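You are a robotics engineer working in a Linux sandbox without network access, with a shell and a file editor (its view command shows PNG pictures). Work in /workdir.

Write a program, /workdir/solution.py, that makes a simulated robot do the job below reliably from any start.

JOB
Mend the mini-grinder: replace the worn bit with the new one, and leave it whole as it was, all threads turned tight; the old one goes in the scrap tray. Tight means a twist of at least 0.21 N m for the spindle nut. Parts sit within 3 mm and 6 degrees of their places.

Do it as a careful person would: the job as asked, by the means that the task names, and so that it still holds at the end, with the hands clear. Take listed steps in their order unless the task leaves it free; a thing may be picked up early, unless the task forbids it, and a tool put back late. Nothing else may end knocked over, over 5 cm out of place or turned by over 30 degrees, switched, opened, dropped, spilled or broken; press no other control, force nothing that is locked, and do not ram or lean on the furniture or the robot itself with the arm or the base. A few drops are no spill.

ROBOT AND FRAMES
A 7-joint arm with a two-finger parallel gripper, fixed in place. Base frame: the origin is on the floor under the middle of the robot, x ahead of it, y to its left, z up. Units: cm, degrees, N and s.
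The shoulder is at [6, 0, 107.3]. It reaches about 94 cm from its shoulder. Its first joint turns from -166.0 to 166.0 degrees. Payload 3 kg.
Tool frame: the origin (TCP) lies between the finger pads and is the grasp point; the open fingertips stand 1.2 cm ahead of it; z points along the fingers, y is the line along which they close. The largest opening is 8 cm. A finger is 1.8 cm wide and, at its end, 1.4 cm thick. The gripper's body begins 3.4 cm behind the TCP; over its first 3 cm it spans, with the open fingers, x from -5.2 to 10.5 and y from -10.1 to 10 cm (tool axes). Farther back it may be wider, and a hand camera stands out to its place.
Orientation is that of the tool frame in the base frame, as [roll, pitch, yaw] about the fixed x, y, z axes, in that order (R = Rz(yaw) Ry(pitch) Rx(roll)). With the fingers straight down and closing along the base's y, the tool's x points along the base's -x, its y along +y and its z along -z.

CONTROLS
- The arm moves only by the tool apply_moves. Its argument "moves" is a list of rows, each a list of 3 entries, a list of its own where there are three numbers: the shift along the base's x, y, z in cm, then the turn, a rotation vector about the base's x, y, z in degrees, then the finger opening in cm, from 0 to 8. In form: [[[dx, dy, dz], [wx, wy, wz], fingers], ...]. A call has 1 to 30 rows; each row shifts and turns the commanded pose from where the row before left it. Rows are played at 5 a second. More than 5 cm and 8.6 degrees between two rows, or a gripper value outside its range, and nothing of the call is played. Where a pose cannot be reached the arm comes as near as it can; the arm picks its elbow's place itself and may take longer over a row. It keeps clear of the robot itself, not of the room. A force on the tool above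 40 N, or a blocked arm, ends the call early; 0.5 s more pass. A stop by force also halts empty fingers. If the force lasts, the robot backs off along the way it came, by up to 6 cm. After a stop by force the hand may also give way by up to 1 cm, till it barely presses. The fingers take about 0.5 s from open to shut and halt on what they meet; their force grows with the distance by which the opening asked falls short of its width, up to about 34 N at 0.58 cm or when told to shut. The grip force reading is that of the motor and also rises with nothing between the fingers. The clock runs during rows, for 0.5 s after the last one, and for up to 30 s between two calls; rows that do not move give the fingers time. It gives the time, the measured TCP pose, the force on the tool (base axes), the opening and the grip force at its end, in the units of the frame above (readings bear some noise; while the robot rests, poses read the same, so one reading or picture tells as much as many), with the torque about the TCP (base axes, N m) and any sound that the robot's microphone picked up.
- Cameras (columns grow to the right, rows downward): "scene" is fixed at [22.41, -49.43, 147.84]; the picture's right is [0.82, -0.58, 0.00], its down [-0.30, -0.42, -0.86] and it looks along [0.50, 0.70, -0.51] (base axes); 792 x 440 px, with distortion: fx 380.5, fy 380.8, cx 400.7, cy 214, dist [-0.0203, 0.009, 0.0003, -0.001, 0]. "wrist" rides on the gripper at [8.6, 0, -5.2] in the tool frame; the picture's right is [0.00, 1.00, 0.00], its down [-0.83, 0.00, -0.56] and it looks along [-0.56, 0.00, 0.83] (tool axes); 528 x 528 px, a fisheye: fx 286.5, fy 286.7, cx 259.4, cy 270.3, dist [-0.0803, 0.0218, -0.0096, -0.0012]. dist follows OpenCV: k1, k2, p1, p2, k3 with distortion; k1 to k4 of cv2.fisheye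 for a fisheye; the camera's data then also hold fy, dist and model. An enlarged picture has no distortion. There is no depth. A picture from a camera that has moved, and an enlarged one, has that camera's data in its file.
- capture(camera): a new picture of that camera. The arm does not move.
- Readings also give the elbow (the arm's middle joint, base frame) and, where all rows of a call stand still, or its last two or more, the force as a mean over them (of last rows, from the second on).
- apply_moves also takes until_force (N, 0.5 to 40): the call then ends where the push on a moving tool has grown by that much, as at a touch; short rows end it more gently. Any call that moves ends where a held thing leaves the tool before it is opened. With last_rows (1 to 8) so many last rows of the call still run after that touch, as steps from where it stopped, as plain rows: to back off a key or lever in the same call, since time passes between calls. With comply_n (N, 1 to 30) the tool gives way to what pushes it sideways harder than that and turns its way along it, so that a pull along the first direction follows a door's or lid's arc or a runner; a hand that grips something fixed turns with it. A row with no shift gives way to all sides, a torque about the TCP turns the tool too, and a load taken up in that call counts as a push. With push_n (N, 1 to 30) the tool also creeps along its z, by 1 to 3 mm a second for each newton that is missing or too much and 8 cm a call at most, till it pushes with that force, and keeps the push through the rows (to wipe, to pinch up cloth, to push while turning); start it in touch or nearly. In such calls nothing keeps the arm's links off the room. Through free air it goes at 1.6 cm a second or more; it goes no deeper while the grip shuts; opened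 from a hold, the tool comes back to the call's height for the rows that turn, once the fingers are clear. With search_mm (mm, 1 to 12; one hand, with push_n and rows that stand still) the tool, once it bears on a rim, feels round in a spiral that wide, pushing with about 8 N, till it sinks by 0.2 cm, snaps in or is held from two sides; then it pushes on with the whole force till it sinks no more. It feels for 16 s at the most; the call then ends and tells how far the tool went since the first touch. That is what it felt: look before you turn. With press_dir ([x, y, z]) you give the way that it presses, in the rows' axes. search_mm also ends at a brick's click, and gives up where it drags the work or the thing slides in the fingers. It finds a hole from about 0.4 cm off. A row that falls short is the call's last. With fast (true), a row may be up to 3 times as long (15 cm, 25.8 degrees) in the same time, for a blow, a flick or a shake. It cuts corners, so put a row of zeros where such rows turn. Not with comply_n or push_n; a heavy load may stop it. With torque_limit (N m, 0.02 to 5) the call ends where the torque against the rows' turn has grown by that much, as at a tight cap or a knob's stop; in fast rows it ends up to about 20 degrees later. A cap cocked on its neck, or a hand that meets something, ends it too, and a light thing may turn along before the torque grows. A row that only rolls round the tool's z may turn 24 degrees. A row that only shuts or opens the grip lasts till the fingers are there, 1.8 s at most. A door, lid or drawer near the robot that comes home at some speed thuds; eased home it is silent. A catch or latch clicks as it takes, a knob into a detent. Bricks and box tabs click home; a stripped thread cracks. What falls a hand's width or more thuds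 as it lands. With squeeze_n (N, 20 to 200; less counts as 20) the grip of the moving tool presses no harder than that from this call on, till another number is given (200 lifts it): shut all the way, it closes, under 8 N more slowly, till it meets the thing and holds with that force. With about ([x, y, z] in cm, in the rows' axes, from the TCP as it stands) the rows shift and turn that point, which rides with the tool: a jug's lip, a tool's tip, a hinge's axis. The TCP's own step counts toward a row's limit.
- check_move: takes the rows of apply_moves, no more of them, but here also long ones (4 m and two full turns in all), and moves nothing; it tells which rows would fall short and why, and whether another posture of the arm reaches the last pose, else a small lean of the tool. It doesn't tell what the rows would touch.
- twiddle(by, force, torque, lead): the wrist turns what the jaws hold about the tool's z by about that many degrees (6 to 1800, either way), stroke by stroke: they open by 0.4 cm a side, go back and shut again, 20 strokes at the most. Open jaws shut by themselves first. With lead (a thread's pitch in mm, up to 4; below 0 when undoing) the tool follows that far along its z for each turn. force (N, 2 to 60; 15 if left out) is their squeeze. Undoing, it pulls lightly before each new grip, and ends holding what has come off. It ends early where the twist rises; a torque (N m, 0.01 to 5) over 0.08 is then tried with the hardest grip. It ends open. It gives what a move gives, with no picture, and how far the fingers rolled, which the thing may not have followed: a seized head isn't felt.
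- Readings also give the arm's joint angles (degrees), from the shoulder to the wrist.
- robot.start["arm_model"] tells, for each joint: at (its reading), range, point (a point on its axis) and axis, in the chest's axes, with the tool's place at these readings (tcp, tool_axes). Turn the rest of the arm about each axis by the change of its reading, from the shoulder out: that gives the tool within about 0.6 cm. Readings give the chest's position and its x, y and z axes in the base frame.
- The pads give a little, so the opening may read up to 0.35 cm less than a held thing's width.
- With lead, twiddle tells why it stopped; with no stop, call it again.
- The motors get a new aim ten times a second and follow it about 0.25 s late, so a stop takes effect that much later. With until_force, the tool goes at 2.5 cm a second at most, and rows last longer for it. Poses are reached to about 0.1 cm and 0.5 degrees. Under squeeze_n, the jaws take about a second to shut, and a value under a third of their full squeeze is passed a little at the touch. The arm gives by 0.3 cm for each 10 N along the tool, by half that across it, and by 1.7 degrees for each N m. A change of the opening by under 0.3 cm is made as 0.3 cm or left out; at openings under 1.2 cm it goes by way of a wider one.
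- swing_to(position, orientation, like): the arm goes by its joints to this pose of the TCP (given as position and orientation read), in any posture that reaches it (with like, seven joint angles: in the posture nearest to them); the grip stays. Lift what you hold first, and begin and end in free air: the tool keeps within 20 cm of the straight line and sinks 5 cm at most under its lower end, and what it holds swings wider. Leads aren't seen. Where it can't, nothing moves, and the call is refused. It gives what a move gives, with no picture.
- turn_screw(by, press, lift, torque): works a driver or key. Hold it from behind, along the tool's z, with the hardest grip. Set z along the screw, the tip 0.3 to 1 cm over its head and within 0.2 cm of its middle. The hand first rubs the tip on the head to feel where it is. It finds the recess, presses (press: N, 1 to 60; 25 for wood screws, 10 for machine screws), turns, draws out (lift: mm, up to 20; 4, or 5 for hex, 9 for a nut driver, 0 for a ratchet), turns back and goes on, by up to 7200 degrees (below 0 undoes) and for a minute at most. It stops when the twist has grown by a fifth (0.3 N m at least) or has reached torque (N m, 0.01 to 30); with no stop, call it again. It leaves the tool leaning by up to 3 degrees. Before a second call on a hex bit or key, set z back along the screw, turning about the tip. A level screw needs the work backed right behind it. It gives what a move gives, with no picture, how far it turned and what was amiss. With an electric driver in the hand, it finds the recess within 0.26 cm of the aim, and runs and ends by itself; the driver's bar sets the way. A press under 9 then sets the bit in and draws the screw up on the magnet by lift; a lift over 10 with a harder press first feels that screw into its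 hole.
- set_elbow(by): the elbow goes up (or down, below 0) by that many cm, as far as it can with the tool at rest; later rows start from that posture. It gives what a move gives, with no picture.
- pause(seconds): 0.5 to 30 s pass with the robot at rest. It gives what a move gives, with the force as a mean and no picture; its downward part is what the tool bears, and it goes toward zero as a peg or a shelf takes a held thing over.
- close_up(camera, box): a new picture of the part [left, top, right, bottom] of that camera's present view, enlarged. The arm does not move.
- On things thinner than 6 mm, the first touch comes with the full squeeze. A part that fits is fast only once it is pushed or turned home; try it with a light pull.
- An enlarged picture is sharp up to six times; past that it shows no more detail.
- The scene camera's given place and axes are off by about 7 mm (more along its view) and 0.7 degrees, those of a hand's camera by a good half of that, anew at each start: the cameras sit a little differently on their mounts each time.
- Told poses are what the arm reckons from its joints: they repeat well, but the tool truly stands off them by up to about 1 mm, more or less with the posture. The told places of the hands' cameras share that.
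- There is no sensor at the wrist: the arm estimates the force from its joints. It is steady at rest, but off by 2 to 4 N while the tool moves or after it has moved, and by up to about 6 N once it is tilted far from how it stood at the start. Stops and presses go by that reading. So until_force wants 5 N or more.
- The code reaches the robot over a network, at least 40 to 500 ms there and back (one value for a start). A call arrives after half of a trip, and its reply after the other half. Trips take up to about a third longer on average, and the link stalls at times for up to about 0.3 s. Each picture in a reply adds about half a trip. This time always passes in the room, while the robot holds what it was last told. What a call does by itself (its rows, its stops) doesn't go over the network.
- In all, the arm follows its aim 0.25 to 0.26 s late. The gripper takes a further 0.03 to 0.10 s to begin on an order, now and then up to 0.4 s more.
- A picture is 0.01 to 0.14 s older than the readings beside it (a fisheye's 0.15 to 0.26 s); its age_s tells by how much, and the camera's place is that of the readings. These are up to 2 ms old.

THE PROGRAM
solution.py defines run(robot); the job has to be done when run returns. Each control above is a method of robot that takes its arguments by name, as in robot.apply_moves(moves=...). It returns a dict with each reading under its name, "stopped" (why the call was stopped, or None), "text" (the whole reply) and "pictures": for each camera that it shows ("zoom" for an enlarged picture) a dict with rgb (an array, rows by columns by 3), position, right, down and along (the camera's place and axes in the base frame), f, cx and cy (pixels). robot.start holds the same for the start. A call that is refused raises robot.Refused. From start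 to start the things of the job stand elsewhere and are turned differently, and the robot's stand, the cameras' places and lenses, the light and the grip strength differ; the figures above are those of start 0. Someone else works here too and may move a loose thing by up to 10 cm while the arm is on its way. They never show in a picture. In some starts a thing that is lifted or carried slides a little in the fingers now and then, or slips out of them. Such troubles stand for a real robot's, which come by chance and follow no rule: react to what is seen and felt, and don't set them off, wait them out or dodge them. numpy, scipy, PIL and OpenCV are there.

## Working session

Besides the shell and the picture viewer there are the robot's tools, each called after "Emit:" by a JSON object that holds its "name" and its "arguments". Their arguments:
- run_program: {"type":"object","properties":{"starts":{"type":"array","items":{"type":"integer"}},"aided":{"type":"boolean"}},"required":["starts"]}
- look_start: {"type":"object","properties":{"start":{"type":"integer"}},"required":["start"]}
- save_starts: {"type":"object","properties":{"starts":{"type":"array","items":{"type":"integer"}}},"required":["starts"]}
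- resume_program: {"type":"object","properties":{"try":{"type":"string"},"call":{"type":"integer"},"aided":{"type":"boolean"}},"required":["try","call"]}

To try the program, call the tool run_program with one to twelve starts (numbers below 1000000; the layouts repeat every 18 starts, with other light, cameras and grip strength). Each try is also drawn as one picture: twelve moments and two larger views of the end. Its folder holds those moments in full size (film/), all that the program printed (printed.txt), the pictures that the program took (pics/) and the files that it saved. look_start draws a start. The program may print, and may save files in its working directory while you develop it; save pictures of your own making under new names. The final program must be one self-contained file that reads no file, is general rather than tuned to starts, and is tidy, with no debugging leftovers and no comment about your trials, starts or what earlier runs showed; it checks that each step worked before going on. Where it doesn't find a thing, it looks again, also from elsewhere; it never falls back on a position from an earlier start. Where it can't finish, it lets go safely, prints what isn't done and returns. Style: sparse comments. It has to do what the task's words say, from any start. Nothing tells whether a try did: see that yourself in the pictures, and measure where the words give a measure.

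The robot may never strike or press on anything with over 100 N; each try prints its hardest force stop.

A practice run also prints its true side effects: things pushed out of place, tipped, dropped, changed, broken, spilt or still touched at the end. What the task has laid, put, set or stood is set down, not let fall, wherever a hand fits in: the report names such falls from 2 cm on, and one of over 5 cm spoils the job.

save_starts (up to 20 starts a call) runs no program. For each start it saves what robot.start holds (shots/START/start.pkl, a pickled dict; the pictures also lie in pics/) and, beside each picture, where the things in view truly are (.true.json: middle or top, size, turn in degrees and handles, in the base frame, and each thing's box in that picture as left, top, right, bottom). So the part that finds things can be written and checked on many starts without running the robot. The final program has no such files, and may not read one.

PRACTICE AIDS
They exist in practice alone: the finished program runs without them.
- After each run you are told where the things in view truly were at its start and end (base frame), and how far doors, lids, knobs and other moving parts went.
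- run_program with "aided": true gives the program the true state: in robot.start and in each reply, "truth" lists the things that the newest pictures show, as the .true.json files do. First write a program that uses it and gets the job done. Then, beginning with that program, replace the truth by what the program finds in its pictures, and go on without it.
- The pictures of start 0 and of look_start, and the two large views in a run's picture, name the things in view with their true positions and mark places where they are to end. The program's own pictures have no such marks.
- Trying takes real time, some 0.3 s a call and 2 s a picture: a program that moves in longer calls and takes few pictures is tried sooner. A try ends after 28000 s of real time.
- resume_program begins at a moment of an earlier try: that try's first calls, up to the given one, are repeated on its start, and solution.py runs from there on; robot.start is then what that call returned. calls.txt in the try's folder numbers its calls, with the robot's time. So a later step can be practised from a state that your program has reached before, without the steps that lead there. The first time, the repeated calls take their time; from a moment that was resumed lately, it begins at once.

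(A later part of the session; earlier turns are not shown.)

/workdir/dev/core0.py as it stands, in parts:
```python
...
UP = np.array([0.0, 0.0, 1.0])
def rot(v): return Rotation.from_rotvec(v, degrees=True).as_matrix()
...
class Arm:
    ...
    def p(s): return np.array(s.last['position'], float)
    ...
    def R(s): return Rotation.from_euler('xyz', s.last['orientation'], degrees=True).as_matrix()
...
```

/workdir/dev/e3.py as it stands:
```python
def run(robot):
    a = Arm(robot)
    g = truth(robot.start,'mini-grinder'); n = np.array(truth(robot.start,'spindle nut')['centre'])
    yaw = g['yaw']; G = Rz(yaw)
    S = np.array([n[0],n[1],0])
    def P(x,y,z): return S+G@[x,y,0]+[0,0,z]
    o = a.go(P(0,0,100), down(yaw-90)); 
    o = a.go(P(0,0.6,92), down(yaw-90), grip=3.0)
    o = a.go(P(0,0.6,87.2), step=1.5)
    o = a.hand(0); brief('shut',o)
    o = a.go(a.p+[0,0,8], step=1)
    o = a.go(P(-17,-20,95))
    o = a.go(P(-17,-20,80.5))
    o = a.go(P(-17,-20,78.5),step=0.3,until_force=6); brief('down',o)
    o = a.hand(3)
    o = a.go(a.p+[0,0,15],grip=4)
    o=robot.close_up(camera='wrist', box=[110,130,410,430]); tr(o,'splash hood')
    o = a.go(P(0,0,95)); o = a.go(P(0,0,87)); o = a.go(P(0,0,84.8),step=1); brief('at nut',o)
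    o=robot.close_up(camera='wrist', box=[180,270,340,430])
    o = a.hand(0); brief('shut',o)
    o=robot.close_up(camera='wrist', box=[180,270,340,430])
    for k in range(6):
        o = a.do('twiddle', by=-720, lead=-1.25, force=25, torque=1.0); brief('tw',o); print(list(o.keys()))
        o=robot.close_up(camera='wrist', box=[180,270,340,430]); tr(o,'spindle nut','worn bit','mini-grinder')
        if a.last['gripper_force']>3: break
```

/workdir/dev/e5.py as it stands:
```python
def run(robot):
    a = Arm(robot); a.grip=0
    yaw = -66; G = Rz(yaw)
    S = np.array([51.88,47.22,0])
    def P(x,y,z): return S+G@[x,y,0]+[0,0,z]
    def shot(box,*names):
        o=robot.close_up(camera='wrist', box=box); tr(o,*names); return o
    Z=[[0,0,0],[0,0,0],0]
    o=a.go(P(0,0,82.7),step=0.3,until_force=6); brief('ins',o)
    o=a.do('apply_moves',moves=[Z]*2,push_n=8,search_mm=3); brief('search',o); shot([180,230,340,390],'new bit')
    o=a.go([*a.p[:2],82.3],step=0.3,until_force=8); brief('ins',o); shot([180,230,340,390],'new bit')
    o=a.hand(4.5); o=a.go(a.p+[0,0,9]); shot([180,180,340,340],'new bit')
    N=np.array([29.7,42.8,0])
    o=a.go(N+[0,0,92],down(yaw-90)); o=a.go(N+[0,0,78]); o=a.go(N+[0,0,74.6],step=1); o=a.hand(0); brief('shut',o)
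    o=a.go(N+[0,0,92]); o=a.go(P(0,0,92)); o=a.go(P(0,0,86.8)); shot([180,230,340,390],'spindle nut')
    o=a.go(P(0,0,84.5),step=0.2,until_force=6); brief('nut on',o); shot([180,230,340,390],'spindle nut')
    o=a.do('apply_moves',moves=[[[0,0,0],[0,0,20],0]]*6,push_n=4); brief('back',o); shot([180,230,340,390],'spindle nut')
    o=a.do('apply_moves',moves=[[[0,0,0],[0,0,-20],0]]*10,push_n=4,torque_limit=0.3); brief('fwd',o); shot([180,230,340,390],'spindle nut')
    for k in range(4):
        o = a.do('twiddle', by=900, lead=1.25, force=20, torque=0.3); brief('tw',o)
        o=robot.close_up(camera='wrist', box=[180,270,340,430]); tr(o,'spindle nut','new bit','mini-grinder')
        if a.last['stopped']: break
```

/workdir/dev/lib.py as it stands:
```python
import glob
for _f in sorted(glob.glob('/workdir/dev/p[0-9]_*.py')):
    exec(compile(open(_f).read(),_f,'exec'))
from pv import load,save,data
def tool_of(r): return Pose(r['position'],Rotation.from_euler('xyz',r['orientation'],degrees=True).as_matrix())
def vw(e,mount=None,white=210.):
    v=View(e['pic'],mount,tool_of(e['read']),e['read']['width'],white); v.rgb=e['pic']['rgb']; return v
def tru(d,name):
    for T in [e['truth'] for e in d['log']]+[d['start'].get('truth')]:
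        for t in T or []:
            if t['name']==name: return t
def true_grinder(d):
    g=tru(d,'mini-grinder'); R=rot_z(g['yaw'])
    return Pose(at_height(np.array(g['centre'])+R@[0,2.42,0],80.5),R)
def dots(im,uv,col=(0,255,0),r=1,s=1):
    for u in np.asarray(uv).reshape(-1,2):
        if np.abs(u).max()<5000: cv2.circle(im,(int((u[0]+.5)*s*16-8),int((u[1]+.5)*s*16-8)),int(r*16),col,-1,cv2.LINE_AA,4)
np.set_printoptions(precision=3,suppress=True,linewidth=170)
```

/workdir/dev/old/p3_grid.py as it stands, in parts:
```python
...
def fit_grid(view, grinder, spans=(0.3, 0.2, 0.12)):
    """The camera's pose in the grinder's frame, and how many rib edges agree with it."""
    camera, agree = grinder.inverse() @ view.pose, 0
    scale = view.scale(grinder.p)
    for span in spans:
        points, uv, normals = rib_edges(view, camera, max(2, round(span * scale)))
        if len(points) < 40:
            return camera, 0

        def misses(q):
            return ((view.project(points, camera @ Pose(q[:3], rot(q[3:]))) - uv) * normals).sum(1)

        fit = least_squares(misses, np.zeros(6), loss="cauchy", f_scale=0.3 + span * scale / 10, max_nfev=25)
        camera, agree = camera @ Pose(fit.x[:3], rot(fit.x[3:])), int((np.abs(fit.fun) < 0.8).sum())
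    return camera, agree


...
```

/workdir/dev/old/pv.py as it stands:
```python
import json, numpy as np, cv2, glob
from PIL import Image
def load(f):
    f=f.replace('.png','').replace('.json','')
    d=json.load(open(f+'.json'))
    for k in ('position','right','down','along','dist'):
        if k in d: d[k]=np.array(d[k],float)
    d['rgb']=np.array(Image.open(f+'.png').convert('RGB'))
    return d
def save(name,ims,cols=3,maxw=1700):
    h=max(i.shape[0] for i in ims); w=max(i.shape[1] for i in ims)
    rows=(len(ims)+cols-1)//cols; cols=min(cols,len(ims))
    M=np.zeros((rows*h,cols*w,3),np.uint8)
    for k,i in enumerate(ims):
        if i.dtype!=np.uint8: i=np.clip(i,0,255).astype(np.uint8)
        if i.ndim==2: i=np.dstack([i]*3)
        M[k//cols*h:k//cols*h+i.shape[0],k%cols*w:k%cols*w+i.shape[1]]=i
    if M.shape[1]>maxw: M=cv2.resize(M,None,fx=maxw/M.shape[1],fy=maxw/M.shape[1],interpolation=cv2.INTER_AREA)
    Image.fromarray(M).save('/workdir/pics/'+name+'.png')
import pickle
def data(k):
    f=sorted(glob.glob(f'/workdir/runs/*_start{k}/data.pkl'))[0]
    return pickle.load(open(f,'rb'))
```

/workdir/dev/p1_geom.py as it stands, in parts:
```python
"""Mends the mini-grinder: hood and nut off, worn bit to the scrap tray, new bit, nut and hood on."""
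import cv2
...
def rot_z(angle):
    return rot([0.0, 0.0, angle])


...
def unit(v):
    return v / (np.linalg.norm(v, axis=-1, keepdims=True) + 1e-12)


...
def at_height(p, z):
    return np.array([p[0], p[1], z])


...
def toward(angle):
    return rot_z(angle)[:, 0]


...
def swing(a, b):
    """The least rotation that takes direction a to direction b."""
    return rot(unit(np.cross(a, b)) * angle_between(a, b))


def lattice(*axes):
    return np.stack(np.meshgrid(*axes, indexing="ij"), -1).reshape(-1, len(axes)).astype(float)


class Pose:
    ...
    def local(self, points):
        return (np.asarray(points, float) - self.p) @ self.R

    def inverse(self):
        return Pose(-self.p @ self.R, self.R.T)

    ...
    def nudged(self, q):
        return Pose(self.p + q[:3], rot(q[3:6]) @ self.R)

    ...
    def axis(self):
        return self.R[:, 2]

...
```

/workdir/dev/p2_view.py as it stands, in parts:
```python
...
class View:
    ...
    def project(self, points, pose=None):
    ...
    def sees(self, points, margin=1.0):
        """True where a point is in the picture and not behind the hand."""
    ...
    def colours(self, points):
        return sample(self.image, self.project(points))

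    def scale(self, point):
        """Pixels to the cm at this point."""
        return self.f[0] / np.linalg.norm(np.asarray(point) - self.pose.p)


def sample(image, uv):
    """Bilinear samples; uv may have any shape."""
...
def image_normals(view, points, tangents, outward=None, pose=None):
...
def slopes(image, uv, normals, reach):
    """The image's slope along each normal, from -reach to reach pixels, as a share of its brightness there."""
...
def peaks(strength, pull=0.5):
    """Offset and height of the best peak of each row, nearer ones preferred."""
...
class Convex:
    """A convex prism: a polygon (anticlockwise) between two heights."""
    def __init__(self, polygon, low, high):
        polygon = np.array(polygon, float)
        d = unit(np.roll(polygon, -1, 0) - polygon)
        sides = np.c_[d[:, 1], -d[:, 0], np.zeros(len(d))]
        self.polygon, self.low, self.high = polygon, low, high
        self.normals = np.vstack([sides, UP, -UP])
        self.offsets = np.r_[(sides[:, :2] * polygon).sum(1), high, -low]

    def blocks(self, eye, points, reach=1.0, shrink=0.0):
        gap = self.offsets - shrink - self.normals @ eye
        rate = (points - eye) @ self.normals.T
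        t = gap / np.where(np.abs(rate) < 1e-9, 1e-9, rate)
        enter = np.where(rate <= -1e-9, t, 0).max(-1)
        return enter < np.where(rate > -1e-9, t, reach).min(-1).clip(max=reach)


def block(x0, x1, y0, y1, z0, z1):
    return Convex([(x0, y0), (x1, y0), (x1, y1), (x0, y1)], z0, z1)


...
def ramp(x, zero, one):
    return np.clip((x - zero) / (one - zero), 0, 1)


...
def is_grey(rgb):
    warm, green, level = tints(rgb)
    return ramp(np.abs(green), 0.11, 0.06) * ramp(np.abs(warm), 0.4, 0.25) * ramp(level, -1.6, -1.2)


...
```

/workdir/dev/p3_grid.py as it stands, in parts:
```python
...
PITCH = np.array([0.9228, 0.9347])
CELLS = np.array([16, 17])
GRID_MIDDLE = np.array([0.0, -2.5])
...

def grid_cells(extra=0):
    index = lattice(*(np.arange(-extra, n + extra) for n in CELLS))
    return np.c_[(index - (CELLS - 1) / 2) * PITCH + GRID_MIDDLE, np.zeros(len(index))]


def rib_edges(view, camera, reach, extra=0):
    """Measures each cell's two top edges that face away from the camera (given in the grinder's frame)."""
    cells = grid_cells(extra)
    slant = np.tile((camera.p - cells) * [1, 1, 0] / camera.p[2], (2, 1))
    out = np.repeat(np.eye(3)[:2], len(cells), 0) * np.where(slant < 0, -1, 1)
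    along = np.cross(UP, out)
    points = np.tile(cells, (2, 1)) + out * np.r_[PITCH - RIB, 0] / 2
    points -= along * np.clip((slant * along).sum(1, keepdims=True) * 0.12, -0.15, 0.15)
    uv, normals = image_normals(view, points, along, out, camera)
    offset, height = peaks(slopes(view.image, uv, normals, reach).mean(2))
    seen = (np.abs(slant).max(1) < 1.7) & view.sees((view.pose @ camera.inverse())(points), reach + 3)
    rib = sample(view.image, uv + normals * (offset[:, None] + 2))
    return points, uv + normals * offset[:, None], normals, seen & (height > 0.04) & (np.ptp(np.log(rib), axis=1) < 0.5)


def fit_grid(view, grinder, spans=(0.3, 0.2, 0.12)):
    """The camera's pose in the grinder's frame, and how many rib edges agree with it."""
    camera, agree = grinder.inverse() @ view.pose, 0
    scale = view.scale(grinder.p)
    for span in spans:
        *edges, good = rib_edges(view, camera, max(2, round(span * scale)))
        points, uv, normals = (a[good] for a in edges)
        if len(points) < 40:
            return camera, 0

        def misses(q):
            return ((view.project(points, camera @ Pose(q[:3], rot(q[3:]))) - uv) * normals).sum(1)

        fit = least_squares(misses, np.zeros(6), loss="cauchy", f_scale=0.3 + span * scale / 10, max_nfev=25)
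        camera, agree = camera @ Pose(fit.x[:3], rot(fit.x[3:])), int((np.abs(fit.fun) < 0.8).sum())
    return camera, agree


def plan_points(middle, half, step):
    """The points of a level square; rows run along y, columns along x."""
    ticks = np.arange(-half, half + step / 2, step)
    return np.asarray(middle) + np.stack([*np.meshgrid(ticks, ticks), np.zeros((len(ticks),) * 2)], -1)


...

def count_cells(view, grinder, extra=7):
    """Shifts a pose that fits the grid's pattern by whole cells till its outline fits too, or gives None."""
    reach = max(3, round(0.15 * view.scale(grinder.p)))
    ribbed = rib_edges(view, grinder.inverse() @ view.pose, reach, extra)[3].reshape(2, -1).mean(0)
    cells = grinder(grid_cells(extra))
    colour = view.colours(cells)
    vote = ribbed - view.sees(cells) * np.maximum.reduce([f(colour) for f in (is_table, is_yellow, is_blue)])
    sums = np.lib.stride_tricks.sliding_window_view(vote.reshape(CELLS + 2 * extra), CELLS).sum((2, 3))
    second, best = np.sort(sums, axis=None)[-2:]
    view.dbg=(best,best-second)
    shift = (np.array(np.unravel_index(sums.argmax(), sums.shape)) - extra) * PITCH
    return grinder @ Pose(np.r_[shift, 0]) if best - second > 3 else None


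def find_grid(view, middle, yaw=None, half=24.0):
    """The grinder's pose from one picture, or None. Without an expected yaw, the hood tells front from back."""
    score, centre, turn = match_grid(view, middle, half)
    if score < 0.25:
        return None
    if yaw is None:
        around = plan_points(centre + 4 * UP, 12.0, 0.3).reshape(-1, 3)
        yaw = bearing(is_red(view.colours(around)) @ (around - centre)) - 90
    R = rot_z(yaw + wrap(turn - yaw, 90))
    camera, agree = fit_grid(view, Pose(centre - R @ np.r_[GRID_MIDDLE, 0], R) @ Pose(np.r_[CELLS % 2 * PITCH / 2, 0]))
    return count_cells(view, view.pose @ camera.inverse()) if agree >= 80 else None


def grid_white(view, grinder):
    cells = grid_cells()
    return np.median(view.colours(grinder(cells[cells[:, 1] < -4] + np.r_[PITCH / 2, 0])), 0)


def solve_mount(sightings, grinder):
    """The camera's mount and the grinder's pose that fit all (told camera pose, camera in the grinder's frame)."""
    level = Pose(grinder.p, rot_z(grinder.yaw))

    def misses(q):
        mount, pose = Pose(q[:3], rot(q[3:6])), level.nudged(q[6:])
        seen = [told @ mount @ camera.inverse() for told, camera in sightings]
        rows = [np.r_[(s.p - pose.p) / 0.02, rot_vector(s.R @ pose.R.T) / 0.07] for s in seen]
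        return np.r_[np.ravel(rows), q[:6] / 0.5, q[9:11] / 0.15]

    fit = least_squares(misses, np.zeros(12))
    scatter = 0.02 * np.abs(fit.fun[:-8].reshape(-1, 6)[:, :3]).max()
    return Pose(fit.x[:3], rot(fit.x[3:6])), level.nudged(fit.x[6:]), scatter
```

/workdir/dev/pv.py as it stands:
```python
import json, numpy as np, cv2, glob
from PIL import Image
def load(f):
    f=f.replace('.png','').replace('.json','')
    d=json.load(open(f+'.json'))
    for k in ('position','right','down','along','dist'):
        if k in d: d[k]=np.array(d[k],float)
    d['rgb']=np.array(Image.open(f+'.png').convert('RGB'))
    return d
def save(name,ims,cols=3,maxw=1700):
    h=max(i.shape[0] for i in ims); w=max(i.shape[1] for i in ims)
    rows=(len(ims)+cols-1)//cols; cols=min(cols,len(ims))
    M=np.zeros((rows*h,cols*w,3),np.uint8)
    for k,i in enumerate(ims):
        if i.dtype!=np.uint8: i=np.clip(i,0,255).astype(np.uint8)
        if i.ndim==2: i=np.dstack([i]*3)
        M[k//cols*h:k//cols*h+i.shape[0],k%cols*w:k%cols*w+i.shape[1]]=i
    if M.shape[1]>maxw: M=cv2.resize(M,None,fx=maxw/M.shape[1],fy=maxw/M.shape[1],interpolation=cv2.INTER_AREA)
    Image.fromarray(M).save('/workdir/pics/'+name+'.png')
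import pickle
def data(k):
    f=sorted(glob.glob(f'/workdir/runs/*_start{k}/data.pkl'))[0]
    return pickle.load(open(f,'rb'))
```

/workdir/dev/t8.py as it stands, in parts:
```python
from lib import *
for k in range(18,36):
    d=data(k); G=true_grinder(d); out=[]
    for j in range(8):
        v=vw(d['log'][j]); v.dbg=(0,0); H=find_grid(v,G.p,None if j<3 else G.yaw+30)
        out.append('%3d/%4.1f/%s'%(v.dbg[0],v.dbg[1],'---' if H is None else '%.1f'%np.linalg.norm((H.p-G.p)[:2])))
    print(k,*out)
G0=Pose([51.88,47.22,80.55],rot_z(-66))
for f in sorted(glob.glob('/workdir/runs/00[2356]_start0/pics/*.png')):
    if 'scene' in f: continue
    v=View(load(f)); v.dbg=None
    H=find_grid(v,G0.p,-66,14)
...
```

```bash
cd /workdir/dev; python3 - <<'E'
s=open('p3_grid.py').read()
a=s.index('def count_cells'); b=s.index('def find_grid')
s=s[:a]+'''def crossings(extra=0):
    index = lattice(*(np.arange(-extra, n + extra + 1) for n in CELLS))
    return np.c_[(index - CELLS / 2) * PITCH + GRID_MIDDLE, np.zeros(len(index))]


def grid_white(view, grinder):
    points = grinder(crossings(-4))
    colour = view.colours(points)
    return np.median(colour[np.argsort(np.ptp(np.log(colour), axis=1))[:len(colour) // 2]], 0)


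def count_cells(view, grinder, extra=7):
    """Shifts a pose that fits the grid's pattern by whole cells till its outline fits too, or gives None."""
    points = grinder(crossings(extra))
    colour = view.colours(points) / grid_white(view, grinder)
    outside = np.maximum.reduce([kind(colour) for kind in (is_table, is_yellow, is_blue)])
    vote = (view.sees(points) * (is_grey(colour) - outside)).reshape(CELLS + 2 * extra + 1)
    sums = np.lib.stride_tricks.sliding_window_view(vote, CELLS + 1).sum((2, 3))
    second, best = np.sort(sums, axis=None)[-2:]
    view.dbg=(best,best-second)
    shift = (np.array(np.unravel_index(sums.argmax(), sums.shape)) - extra) * PITCH
    return grinder @ Pose(np.r_[shift, 0]) if best - second > 4 else None


'''+s[b:]
a=s.rindex('def grid_white'); b=s.index('def solve_mount')
s=s[:a]+s[b:]
s=s.replace('''def grid_cells(extra=0):
    index = lattice(*(np.arange(-extra, n + extra) for n in CELLS))
    return np.c_[(index - (CELLS - 1) / 2) * PITCH + GRID_MIDDLE, np.zeros(len(index))]


def rib_edges(view, camera, reach, extra=0):''','''def crossings(extra=0):
    """Where the ribs cross, in the grinder's frame."""
    index = lattice(*(np.arange(-extra, n + extra + 1) for n in CELLS))
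    return np.c_[(index - CELLS / 2) * PITCH + GRID_MIDDLE, np.zeros(len(index))]


def rib_edges(view, camera, reach):''')
s=s.replace('''def crossings(extra=0):
    index = lattice(*(np.arange(-extra, n + extra + 1) for n in CELLS))
    return np.c_[(index - CELLS / 2) * PITCH + GRID_MIDDLE, np.zeros(len(index))]


''','')
s=s.replace("    cells = grid_cells(extra)\n","    cells = crossings().reshape(*CELLS + 1, 3)[:-1, :-1].reshape(-1, 3) + np.r_[PITCH / 2, 0]\n")
s=s.replace('''    return points, uv + normals * offset[:, None], normals, seen & (height > 0.04) & (np.ptp(np.log(rib), axis=1) < 0.5)
''','''    good = seen & (height > 0.04) & (np.ptp(np.log(rib), axis=1) < 0.5)
    return points[good], (uv + normals * offset[:, None])[good], normals[good]
''')
s=s.replace('''        *edges, good = rib_edges(view, camera, max(2, round(span * scale)))
        points, uv, normals = (a[good] for a in edges)
''','''        points, uv, normals = rib_edges(view, camera, max(2, round(span * scale)))
''')
open('p3_grid.py','w').write(s)
E
python3 t8.py
```

```text
18   0/ 0.4/---   0/ 0.3/---   0/ 0.4/---   0/ 1.3/---   0/ 1.6/---   0/ 0.8/---   0/ 2.2/---   0/ 2.6/---
19   0/ 0.0/---   0/ 2.0/---   0/ 1.6/---   0/ 0.2/---   0/ 0.7/---   0/ 0.3/---   0/ 1.1/---   0/ 0.0/---
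20   0/ 0.0/---   0/ 0.0/---   0/ 0.0/---   0/ 0.0/---   0/ 0.0/---   0/ 0.1/---   0/ 1.2/---   0/ 0.0/---
21   0/ 0.0/---   0/ 0.0/---   0/ 0.0/---   0/ 0.3/---   0/ 0.0/---   0/ 0.6/---   0/ 0.8/---   0/ 0.6/---
22   0/ 0.0/---   0/ 0.0/---   0/ 0.0/---   0/ 0.2/---   0/ 0.0/---   0/ 1.6/---   0/ 2.6/---   0/ 0.0/---
23   0/ 2.5/---   0/ 2.9/---   0/ 5.9/0.6   0/ 2.0/---   0/ 2.2/---   0/ 1.8/---   0/ 4.1/0.3   0/ 2.5/---
24   0/ 0.0/---   0/ 1.3/---   0/ 1.7/---   0/ 1.3/---   0/ 1.3/---   0/ 0.4/---   0/ 1.2/---   0/ 0.0/---
25   0/ 3.7/---   0/ 0.5/---   0/ 5.7/0.4   0/ 2.1/---   0/ 4.2/0.7   0/ 0.9/---   0/ 2.8/---   0/ 2.6/---
26   0/ 2.1/---   0/ 1.3/---   0/ 0.6/---   0/ 1.3/---   0/ 1.4/---   0/ 1.4/---   0/ 1.3/---   0/ 0.0/---
27   0/ 2.3/---   0/ 2.6/---   0/ 0.5/---   0/ 1.9/---   0/ 0.4/---   0/ 1.7/---   0/ 4.1/0.3   0/ 0.0/---
28   0/ 0.7/---   0/ 0.7/---   0/ 1.2/---   0/ 1.7/---   0/ 0.3/---   0/ 2.8/---   0/ 2.4/---   0/ 0.0/---
29   0/ 2.3/---   0/ 0.0/---   0/ 3.8/---   0/ 1.3/---   0/ 1.6/---   0/ 1.0/---   0/ 3.2/---   0/ 1.4/---
30   0/ 1.7/---   0/ 0.0/---   0/ 2.8/---   0/ 1.7/---   0/ 1.2/---   0/ 1.0/---   0/ 4.3/0.5   0/ 0.0/---
31   0/ 0.0/---   0/ 1.2/---   0/ 3.7/---   0/ 0.9/---   0/ 1.0/---   0/ 0.9/---   0/ 2.2/---   0/ 0.0/---
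32   0/ 0.4/---   0/ 0.0/---   0/ 0.7/---   0/ 0.9/---   0/ 1.2/---   0/ 0.5/---   0/ 1.9/---   0/ 0.6/---
33   0/ 1.2/---   0/ 0.4/---   0/ 3.4/---   0/ 1.2/---   0/ 0.0/---  -1/ 2.0/---   0/ 2.6/---   0/ 0.0/---
34   0/ 0.7/---   0/ 2.1/---   0/ 2.5/---   0/ 3.0/---   0/ 2.0/---   0/ 1.7/---   0/ 5.8/0.6   0/ 3.8/---
35   0/ 0.2/---   0/ 0.1/---   0/ 2.0/---   0/ 0.9/---   0/ 0.6/---   0/ 1.3/---   0/ 0.5/---   0/ 0.0/---
002 /008_zoom --- [0. 0.]; 002 /011_zoom --- [0. 0.]; 002 /014_zoom --- [0. 0.]; 003 002_wrist --- [0. 0.]; 003 /003_zoom --- [0. 0.]; 003 /004_zoom --- [0. 0.]; 003 /007_zoom --- [0.  0.4]; 003 /009_zoom --- [0. 0.]; 003 /012_zoom --- [0. 0.]; 003 /014_zoom --- [0.  0.1]; 003 /027_zoom --- [0. 0.]; 003 /036_zoom --- [0. 0.]; 003 /038_zoom --- [0. 0.]; 003 /042_zoom --- [-0.1  0. ]; 003 /045_zoom --- [0. 0.]; 003 /049_zoom --- [0.  0.2]; 003 /052_zoom --- [0. 0.]; 005 /035_zoom --- [0. 0.]; 005 /049_zoom --- [0. 0.]; 005 /057_zoom --- [0. 0.]; 005 /069_zoom --- [0. 0.]; 005 /072_zoom --- [-0.1  0. ]; 005 /087_zoom --- [0. 0.]; 005 /089_zoom --- [0. 0.]; 006 /091_zoom --- [0. 0.]; 006 /097_zoom --- [0. 0.]; 006 /105_zoom --- [0. 0.]; 006 /107_zoom --- [0. 0.]; 006 /110_zoom --- [-0.3  0. ]; 006 /112_zoom --- [-0.1  0. ]; 006 /118_zoom --- [0. 0.]; 
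```

```bash
cd /workdir/dev; grep -n "def is_\|def tints\|def ramp" p*.py
```

```text
p2_view.py:129:def ramp(x, zero, one):
p2_view.py:133:def tints(rgb):
p2_view.py:139:def is_red(rgb):
p2_view.py:144:def is_rust(rgb):
p2_view.py:149:def is_yellow(rgb):
p2_view.py:154:def is_wood(rgb):
p2_view.py:159:def is_blue(rgb):
p2_view.py:164:def is_table(rgb):
p2_view.py:169:def is_grey(rgb):
p2_view.py:174:def is_black(rgb):
p4_shape.py:3:def ramp(x, zero, one):
p4_shape.py:7:def tints(log):
p4_shape.py:12:def is_red(log):
p4_shape.py:17:def is_rust(log):
p4_shape.py:22:def is_grey(log):
p4_shape.py:27:def is_black(log):
p4_shape.py:32:def is_blue(log):
p4_shape.py:37:def is_yellow(log):
p4_shape.py:42:def is_table(log):
```

```bash
cd /workdir/dev; cat > p4_shape.py <<'E'
# ---------------------------------------------------------------- the parts' shapes

def ring(radius, count=48, middle=(0.0, 0.0)):
    a = np.arange(count) * 2 * np.pi / count
    return np.c_[np.cos(a), np.sin(a)] * radius + middle


def line_edges(a, b, face, other, spacing, smooth=False):
    """Rows of point, tangent, the two faces' normals and whether only an outline shows the edge."""
    a, b = np.array(a, float), np.array(b, float)
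    count = max(1, round(np.linalg.norm(b - a) / spacing))
    return [np.r_[a + (b - a) * (i + 0.5) / count, unit(b - a), face, other, smooth] for i in range(count)]


def prism_edges(solid, spacing):
    rows, corners = [], solid.polygon
    for i, (a, b) in enumerate(zip(corners, np.roll(corners, -1, 0))):
        side, before = solid.normals[i], solid.normals[(i - 1) % len(corners)]
        rows += line_edges([*a, solid.high], [*b, solid.high], UP, side, spacing)
        rows += line_edges([*a, solid.low], [*b, solid.low], -UP, side, spacing)
        rows += line_edges([*a, solid.low], [*a, solid.high], side, before, spacing, side @ before > 0.8)
    return rows


class Shape:
    """A part: its solids, edges and colour, the ways it can rest, its seat on the grinder and its place to grip."""

    def __init__(self, name, solids, edges, colour, rests, seat, grip, width):
        self.name, self.solids, self.edges, self.colour = name, solids, np.array(edges), colour
        self.rests, self.seat, self.grip, self.width = rests, Pose(seat), np.array(grip, float), width
        self.round = len(solids) == 1
        self.corners = np.vstack([solid.corners for solid in solids])
        self.size = np.linalg.norm(self.corners, axis=1).max()

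    def shown(self, pose, view):
        """Points, tangents and outward directions of the edges that the view shows, in the part's frame."""
        point, tangent, face, other, smooth = np.split(self.edges, [3, 6, 9, 12], axis=1)
        eye = pose.local(view.pose.p)
        ray = unit(eye - point)
        front, behind = (ray * face).sum(1) > 0, (ray * other).sum(1) > 0
        keep = np.where(smooth[:, 0] > 0, front ^ behind, front | behind)
        keep[keep] = view.sees(pose(point[keep]), 4)
        for solid in self.solids:
            keep[keep] = ~solid.blocks(eye, point[keep], shrink=0.02)
        return point[keep], tangent[keep], np.where(front[:, None], other, face)[keep]

    def covers(self, pose, eye, points, grow=0.0):
        """True where the part stands between the eye and a point."""
        eye, points = pose.local(eye), pose.local(points)
        return np.any([solid.blocks(eye, points, shrink=-grow) for solid in self.solids], 0)

    def resting(self, R, place):
        return Pose(place - UP * (self.corners @ R.T)[:, 2].min(), R)

    def lowest(self, pose):
        return pose(self.corners)[:, 2].min()

    def upright(self, pose):
        """A round part looks the same either way up and turned by any angle."""
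        return Pose(pose.p, swing(UP, pose.axis * (1 if pose.axis[2] > 0 else -1))) if self.round else pose


def bored_cylinder(name, radius, height, colour, seat, bore=0.43):
    solid = Convex(ring(radius), -height / 2, height / 2)
    edges = prism_edges(solid, 0.2)
    for x, y in ring(1.0, 20):
        edges += [np.r_[bore * x, bore * y, s * height / 2, -y, x, 0, s * UP, -x, -y, 0, 0] for s in (1, -1)]
    rests = [np.eye(3)] + [rot(tilt * toward(a)) for tilt in (30, 90) for a in range(0, 360 if tilt < 90 else 180, 20)]
    return Shape(name, [solid], edges, colour, rests, seat * UP, np.zeros(3), 2 * radius)


def hood_shape(w=3.79, d=2.53, h=2.43, wall=0.3, tab=(0.69, 1.4, 1.65), ear=(4.35, 1.02, 0.68, 1.55)):
    """Its origin is in the middle of the shell; the open side faces -y."""
    shell = block(-w, w, -d, d, -h, h)
    grip = block(-tab[0], tab[0], -tab[1], tab[1], h - 0.5, h + tab[2])
    ears = [Convex(ring(ear[2], 20, (s * ear[0], ear[1])), -h, ear[3] - h) for s in (1, -1)]
    edges = [e for e in prism_edges(shell, 0.25) if e[1] > 0.01 - d or e[2] > 0.01 - h]
    edges += [e for solid in (grip, *ears) for e in prism_edges(solid, 0.4)]
    front = [0, -1, 0]
    edges += line_edges([wall - w, -d, h - wall], [w - wall, -d, h - wall], front, -UP, 0.4)
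    for s in (1, -1):
        edges += line_edges([s * (w - wall), -d, -h], [s * (w - wall), -d, h - wall], front, [-s, 0, 0], 0.4)
    falls = [[0, 0, 0], [90, 0, 0], [-90, 0, 0], [0, 105, 0], [0, -105, 0], [0, 152, 0], [0, -152, 0], [180, 0, 0]]
    rests = [rot_z(a) @ rot(fall) for fall in falls for a in range(0, 360, 15)]
    return Shape("splash hood", [shell, grip, *ears], edges, is_red, rests, [0, 0.75, h + 0.14], [0, 0, h + 0.6], 2 * tab[0])


HOOD = hood_shape()
NUT = bored_cylinder("spindle nut", 1.375, 1.41, is_black, 3.6)
WORN = bored_cylinder("worn bit", 1.24, 2.5, is_rust, 1.65)
NEW = bored_cylinder("new bit", 1.24, 2.5, is_grey, 1.65)
BODY = block(-8.2, 8.2, -11.4, 6.5, -7.5, 0.0)


# ---------------------------------------------------------------- finding a part in a picture

def edge_evidence(shape, pose, view, reach):
    points, tangents, outward = shape.shown(pose, view)
    uv, normals = image_normals(view, pose(points), tangents @ pose.R.T, outward @ pose.R.T)
    slope = slopes(view.image, uv, normals, reach)
    grey = slope.mean(-1, keepdims=True)
    steep = np.linalg.norm(grey + 2.5 * (slope - grey), axis=-1)
    inner = uv[:, None] + (np.arange(-reach, reach + 1) - 3.0)[:, None] * normals[:, None]
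    offset, height = peaks(steep * (0.15 + 0.85 * shape.colour(sample(view.image, inner))))
    return points, uv + normals * offset[:, None], normals, ramp(height, 0.008, 0.05)


def fit_part(shape, pose, view, give, frame=np.eye(3), spans=(0.3, 0.15, 0.08, 0.04)):
    """Pulls the part's edges onto those in the view; `give` is how freely it may shift and turn in `frame`."""
    q, give = np.zeros(6), np.array(give, float)

    def posed(q):
        return pose.nudged(np.r_[frame @ q[:3], frame @ q[3:]])

    for span in spans:
        reach = max(3, round(span * view.scale(pose.p)))
        points, uv, normals, weight = edge_evidence(shape, posed(q), view, reach)
        if len(points) < 20:
            return pose, 0.0

        def misses(q):
            return ((view.project(posed(q)(points)) - uv) * normals).sum(1)

        for _ in range(4):
            miss = misses(q)
            slope = np.array([misses(q + 1e-4 * e) - miss for e in np.eye(6)]).T / 1e-4
            w = weight / (1 + (miss / (0.25 * reach)) ** 2) ** 2
            q = q - np.linalg.solve(slope.T * w @ slope + np.diag(give ** -2), slope.T * w @ miss + q / give ** 2)
    return posed(q), float(np.mean(weight * (np.abs(misses(q)) < 0.7 + 0.02 * view.scale(pose.p))))


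def colour_match(shape, pose, view):
    """The share of the part's colour inside its outline, less half of that in a band round it."""
    across = swing(UP, view.pose.p - pose.p)
    points = pose.p + plan_points(np.zeros(3), 1.3 * shape.size, shape.size / 10).reshape(-1, 3) @ across.T
    points = points[view.sees(points)]
    beyond = view.pose.p + 2 * (points - view.pose.p)
    inside, near = (shape.covers(pose, view.pose.p, beyond, grow) for grow in (0.0, 0.4))
    colour = shape.colour(view.colours(points))
    return colour[inside].sum() / (inside.sum() + 5) - 0.5 * colour[near & ~inside].sum() / ((near & ~inside).sum() + 5)


def colour_middle(shape, view, point):
    """Slides a point, level, to the middle of the nearest patch of the part's colour."""
    for reach in (1.6, 1.4, 1.25, 1.25):
        points = plan_points(point, reach * shape.size, shape.size / 12).reshape(-1, 3)
        points = points[np.linalg.norm(points - point, axis=1) < reach * shape.size]
        weight = shape.colour(view.colours(points)) * view.sees(points) + 1e-6
        point = weight @ points / weight.sum()
    return point


def search_part(shape, view, place):
    """The best pose and its score for a part that rests near `place`, in whichever way."""
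    middle = colour_middle(shape, view, shape.resting(np.eye(3), place).p)
    ray = (middle - view.pose.p) / (middle - view.pose.p)[2]
    poses = [shape.resting(R, place) for R in shape.rests]
    poses = [Pose(middle + ray * (p.p[2] - middle[2]), p.R) for p in poses]
    if not shape.round:
        poses = sorted(poses, key=lambda p: -colour_match(shape, p, view))[:16]
    give = [1, 1, 1, 15, 15, 15]
    rough = sorted((fit_part(shape, p, view, give, spans=(0.6, 0.35, 0.2)) for p in poses), key=lambda f: -f[1])
    pose, score = max((fit_part(shape, p, view, give) for p, _ in rough[:5]), key=lambda f: f[1])
    return shape.upright(pose), score


E
python3 - <<'E'
s=open('/workdir/dev/p2_view.py').read()
s=s.replace("        self.normals = np.vstack([sides, UP, -UP])\n","        self.corners = np.vstack([np.c_[polygon, np.full(len(polygon), z)] for z in (low, high)])\n        self.normals = np.vstack([sides, UP, -UP])\n")
open('/workdir/dev/p2_view.py','w').write(s)
E
python3 t8.py
```

```text
18 232/23.9/0.7 232/21.4/0.6 216/17.7/0.8 233/20.7/0.7 231/21.0/0.7 212/14.5/0.7 212/23.0/0.6 233/21.3/0.6
19 235/21.9/0.5 218/22.6/0.5 226/21.7/0.4 233/22.9/0.4 231/21.6/0.4 210/21.9/0.3 210/22.5/0.4 230/ 6.0/0.2
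20 231/15.6/0.2 228/10.0/0.3 216/11.0/0.3 228/17.0/0.2 224/11.0/0.2 211/22.3/0.3 210/22.2/0.2 225/ 6.0/0.1
21 236/17.0/0.4 222/11.0/0.5 228/10.0/0.6 236/17.0/0.6 232/11.0/0.6 211/19.1/0.7 212/17.5/0.6 233/17.0/0.5
22 227/11.9/0.5 236/10.2/0.7 207/17.4/0.4 232/18.2/0.8 228/14.2/0.5 210/21.2/0.5 209/22.9/0.6 229/ 6.0/0.6
23 236/20.2/0.6 225/20.3/0.5 220/18.9/0.6 234/19.0/0.6 232/17.0/0.5 210/20.6/0.4 211/22.7/0.3 233/21.1/0.3
24 220/11.7/0.3 210/18.1/0.2 241/22.7/0.4 235/23.0/0.1 237/23.0/0.1 211/21.8/0.1 210/14.3/0.1 232/ 6.0/0.2
25 234/23.7/0.4 228/21.3/0.6 216/20.7/0.4 234/20.8/0.6 230/21.3/0.7 210/13.9/0.7 214/23.0/0.6 233/16.1/0.5
26 235/22.7/0.6 216/22.1/0.7 229/20.8/0.6 232/22.0/0.7 230/21.0/0.7 210/20.7/0.5 211/12.9/0.7 230/ 6.0/0.7
27 233/21.7/0.4 216/21.2/0.2 224/15.1/0.4 235/22.8/0.3 232/16.7/0.3 209/17.4/0.2 210/22.5/0.3 231/ 6.0/0.2
28 231/20.0/0.1 213/24.0/0.2 232/16.6/0.3 234/23.0/0.1 231/16.0/0.2 211/21.2/0.1 211/12.8/0.3 232/ 6.0/0.2
29 238/18.0/0.4 227/13.2/0.4 218/22.2/0.3 232/18.8/0.3 228/17.9/0.3 209/20.0/0.2 211/22.6/0.3 228/19.0/0.3
30 236/19.9/0.6 223/15.2/0.5 217/18.1/0.6 234/19.2/0.4 232/18.0/0.5 210/20.0/0.5 210/22.5/0.5 232/ 6.0/0.4
31 229/14.9/0.6 213/24.1/0.9 238/22.8/0.6 234/22.6/0.5 233/20.0/0.5 210/20.5/0.5 211/19.9/0.5 232/ 6.0/0.5
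32 231/22.6/0.9 215/14.4/0.7 236/22.3/0.8 235/22.9/0.7 232/21.6/0.7 211/21.3/0.7 210/21.9/0.7 232/12.3/0.7
33 233/22.1/0.7 225/21.6/0.6 220/22.9/0.6 235/19.9/0.5   0/ 0.0/--- 191/10.6/0.3 211/22.6/0.5 232/ 6.0/0.1
34 223/20.0/0.7 230/15.1/0.5 211/22.5/0.7 234/20.0/0.7 232/15.0/0.7 211/14.5/0.7 212/23.0/0.6 232/19.5/0.5
35 218/23.7/0.2 219/21.3/0.3 235/21.2/0.5 235/17.0/0.2 233/20.8/0.2 210/19.5/0.1 211/18.6/0.3 232/ 6.0/0.2
002 /008_zoom --- [227.5   2. ]; 002 /011_zoom [-0.2 -0.4 -0.2] [203.9  10.9]; 002 /014_zoom [ 0.3 -0.4 -0.2] [187.3  34. ]; 003 002_wrist [-0.2  0.   0.1] [227.   21.5]; 003 /003_zoom [-0.3 -0.   0.2] [225.1  21.4]; 003 /004_zoom [-0.3 -0.   0. ] [163.2   6. ]; 003 /007_zoom [-0.2 -0.3 -0.1] [190.   21.2]; 003 /009_zoom [ 0.3 -0.4 -0.1] [181.5  33. ]; 003 /012_zoom [-0.3  0.1 -0.2] [192.1   5. ]; 003 /014_zoom [ 0.1  0.3 -0.2] [195.2   9. ]; 003 /027_zoom [-0.3 -0.  -0. ] [233.5  13. ]; 003 /036_zoom --- [162.7   1.3]; 003 /038_zoom [-0.3  0.1 -0.2] [236.5  12.2]; 003 /042_zoom [-0.2 -0.4 -0.1] [237.9  17. ]; 003 /045_zoom [ 0.2 -0.4 -0.1] [260.2  12.7]; 003 /049_zoom [ 0.2  0.2 -0.1] [247.1  15.8]; 003 /052_zoom [ 0.2  0.2 -0.1] [247.8  15.7]; 005 /035_zoom --- [119.   0.]; 005 /049_zoom --- [231.7   3.8]; 005 /057_zoom --- [95.7  0. ]; 005 /069_zoom --- [235.2   2. ]; 005 /072_zoom [-0.3 -0.3 -0.1] [221.7  10. ]; 005 /087_zoom --- [164.   0.]; 005 /089_zoom --- [145.1   0. ]; 006 /091_zoom --- [119.   0.]; 006 /097_zoom --- [133.   0.]; 006 /105_zoom --- [116.9   0. ]; 006 /107_zoom --- [92.5  0. ]; 006 /110_zoom --- [80.6  0. ]; 006 /112_zoom --- [64.2  0. ]; 006 /118_zoom --- [76.6  0. ]; 
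```

```bash
cd /workdir/dev; cat >> lib.py <<'E'
def calib(d):
    G=true_grinder(d); S=[]
    v=vw(d['log'][0]); H=find_grid(v,G.p); white=grid_white(v,H)*210
    for j in range(3,8):
        v=vw(d['log'][j]); F=find_grid(v,G.p,G.yaw,14)
        if F: S.append((v.told,F.inverse()@v.pose))
    X,H,sc=solve_mount(S,G)
    return X,H,white
def show(shape,pose,v,col=(0,255,0)):
    im=v.rgb.copy(); dots(im,v.project(pose(shape.shown(pose,v)[0])),col,0.8); return im
E
cat > t8.py <<'E'
from lib import *
import time
ims=[]; rng=np.random.default_rng(0)
for k in range(18,36):
    d=data(k); X,H,white=calib(d); B=tru(d,'new bit'); out=[]
    for j in (8,9,10):
        v=vw(d['log'][j],X,white); t=time.time()
        p,sc=search_part(NEW,v,at_height(B['centre'],H.p[2]-7.5)+np.r_[rng.normal(0,.5,2),0])
        out.append('%s t%2d s%.2f c%.2f'%((p.p-B['centre']).round(2),p.tilt,sc,colour_match(NEW,p,v)))
        if j==9: ims.append(cv2.resize(show(NEW,p,v)[64:464,64:464],(320,320)))
    print(k,B['tilt'],*out,round(time.time()-t,1))
save('m',ims,6,1930)
E
python3 t8.py
```

```text
18 0 [ 0.17 -0.01  0.2 ] t 0 s0.94 c0.89 [0.15 0.05 0.05] t 0 s0.94 c0.79 [ 0.19 -0.01  0.03] t 0 s0.99 c0.93 0.3
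19 0 [0.4  0.06 0.12] t19 s0.91 c0.77 [ 1.01 -0.16 -0.52] t28 s0.66 c0.72 [-0.09 -0.08  0.31] t 0 s0.98 c0.92 0.3
20 0 [-0.17  0.02  0.16] t 0 s0.97 c0.90 [-0.08  0.09  0.09] t 0 s0.99 c0.88 [-0.1  -0.02  0.06] t 0 s0.99 c0.91 0.3
21 0 [-0.07 -0.08  0.32] t 0 s0.97 c0.73 [-0.01 -0.05  0.21] t 0 s0.99 c0.87 [-0.03 -0.16  0.22] t 0 s0.99 c0.92 0.3
22 90 [ 0.55  0.29 -1.07] t76 s0.60 c0.81 [ 0.07 -0.04 -0.08] t89 s0.96 c0.97 [ 0.04 -0.02 -0.07] t89 s0.99 c0.95 0.3
23 0 [-0.   -0.06  0.44] t 0 s0.97 c0.90 [0.01 0.02 0.33] t 0 s0.98 c0.89 [-0.02 -0.05  0.33] t 0 s1.00 c0.94 0.3
24 90 [ 0.95  0.23 -2.12] t86 s0.62 c0.80 [ 2.06 -0.75 -3.66] t79 s0.64 c0.73 [ 0.84  0.57 -1.45] t78 s0.55 c0.81 0.3
25 0 [-0.01 -0.11  0.23] t 0 s0.93 c0.81 [ 0.01 -0.02  0.19] t 0 s0.94 c0.75 [ 0.08 -0.06  0.18] t 0 s0.99 c0.92 0.3
26 0 [-0.28 -0.02  0.19] t 0 s0.97 c0.88 [-0.21 -0.03  0.16] t 0 s1.00 c0.90 [-0.18 -0.08  0.14] t 0 s0.99 c0.92 0.3
27 0 [-0.15 -0.04  0.32] t 0 s0.97 c0.86 [-0.05  0.02  0.13] t 0 s0.98 c0.77 [-0.02 -0.03  0.12] t 0 s0.99 c0.92 0.3
28 0 [-0.1  -0.29  0.36] t 0 s0.93 c0.89 [-0.07 -0.18  0.36] t 0 s0.95 c0.73 [ 0.01 -0.22  0.3 ] t 0 s0.98 c0.91 0.3
29 90 [-0.12 -0.05  0.21] t89 s0.97 c0.96 [-0.11 -0.02  0.19] t89 s1.00 c0.97 [-0.12 -0.07  0.22] t89 s0.99 c0.97 0.3
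30 0 [ 0.49  0.12 -0.17] t18 s0.93 c0.78 [-0.03 -0.05  0.31] t 0 s0.94 c0.77 [-0.   -0.15  0.29] t 0 s0.97 c0.92 0.3
31 0 [-0.08  0.01  0.4 ] t 0 s0.96 c0.89 [-0.06  0.07  0.22] t 0 s0.99 c0.87 [-0.03 -0.03  0.23] t 0 s1.00 c0.94 0.3
32 0 [-0.12 -0.02  0.4 ] t 0 s1.00 c0.92 [-0.15  0.16  0.32] t 0 s1.00 c0.93 [-0.08 -0.04  0.25] t 0 s1.00 c0.91 0.3
33 0 [-0.09  0.04  0.55] t 1 s0.90 c0.88 [ 0.87  0.   -0.23] t89 s0.51 c0.67 [-0.13 -0.1   0.42] t 1 s0.94 c0.89 0.3
34 25 [ 0.04 -0.07  0.25] t24 s0.99 c0.90 [ 0.06 -0.17  0.18] t24 s0.95 c0.86 [ 0.12 -0.16  0.17] t24 s1.00 c0.95 0.3
35 0 [ 0.13 -0.21  0.53] t 0 s0.96 c0.87 [ 0.02 -0.1   0.21] t 0 s0.96 c0.78 [ 0.1  -0.14  0.24] t 0 s0.99 c0.93 0.3
```

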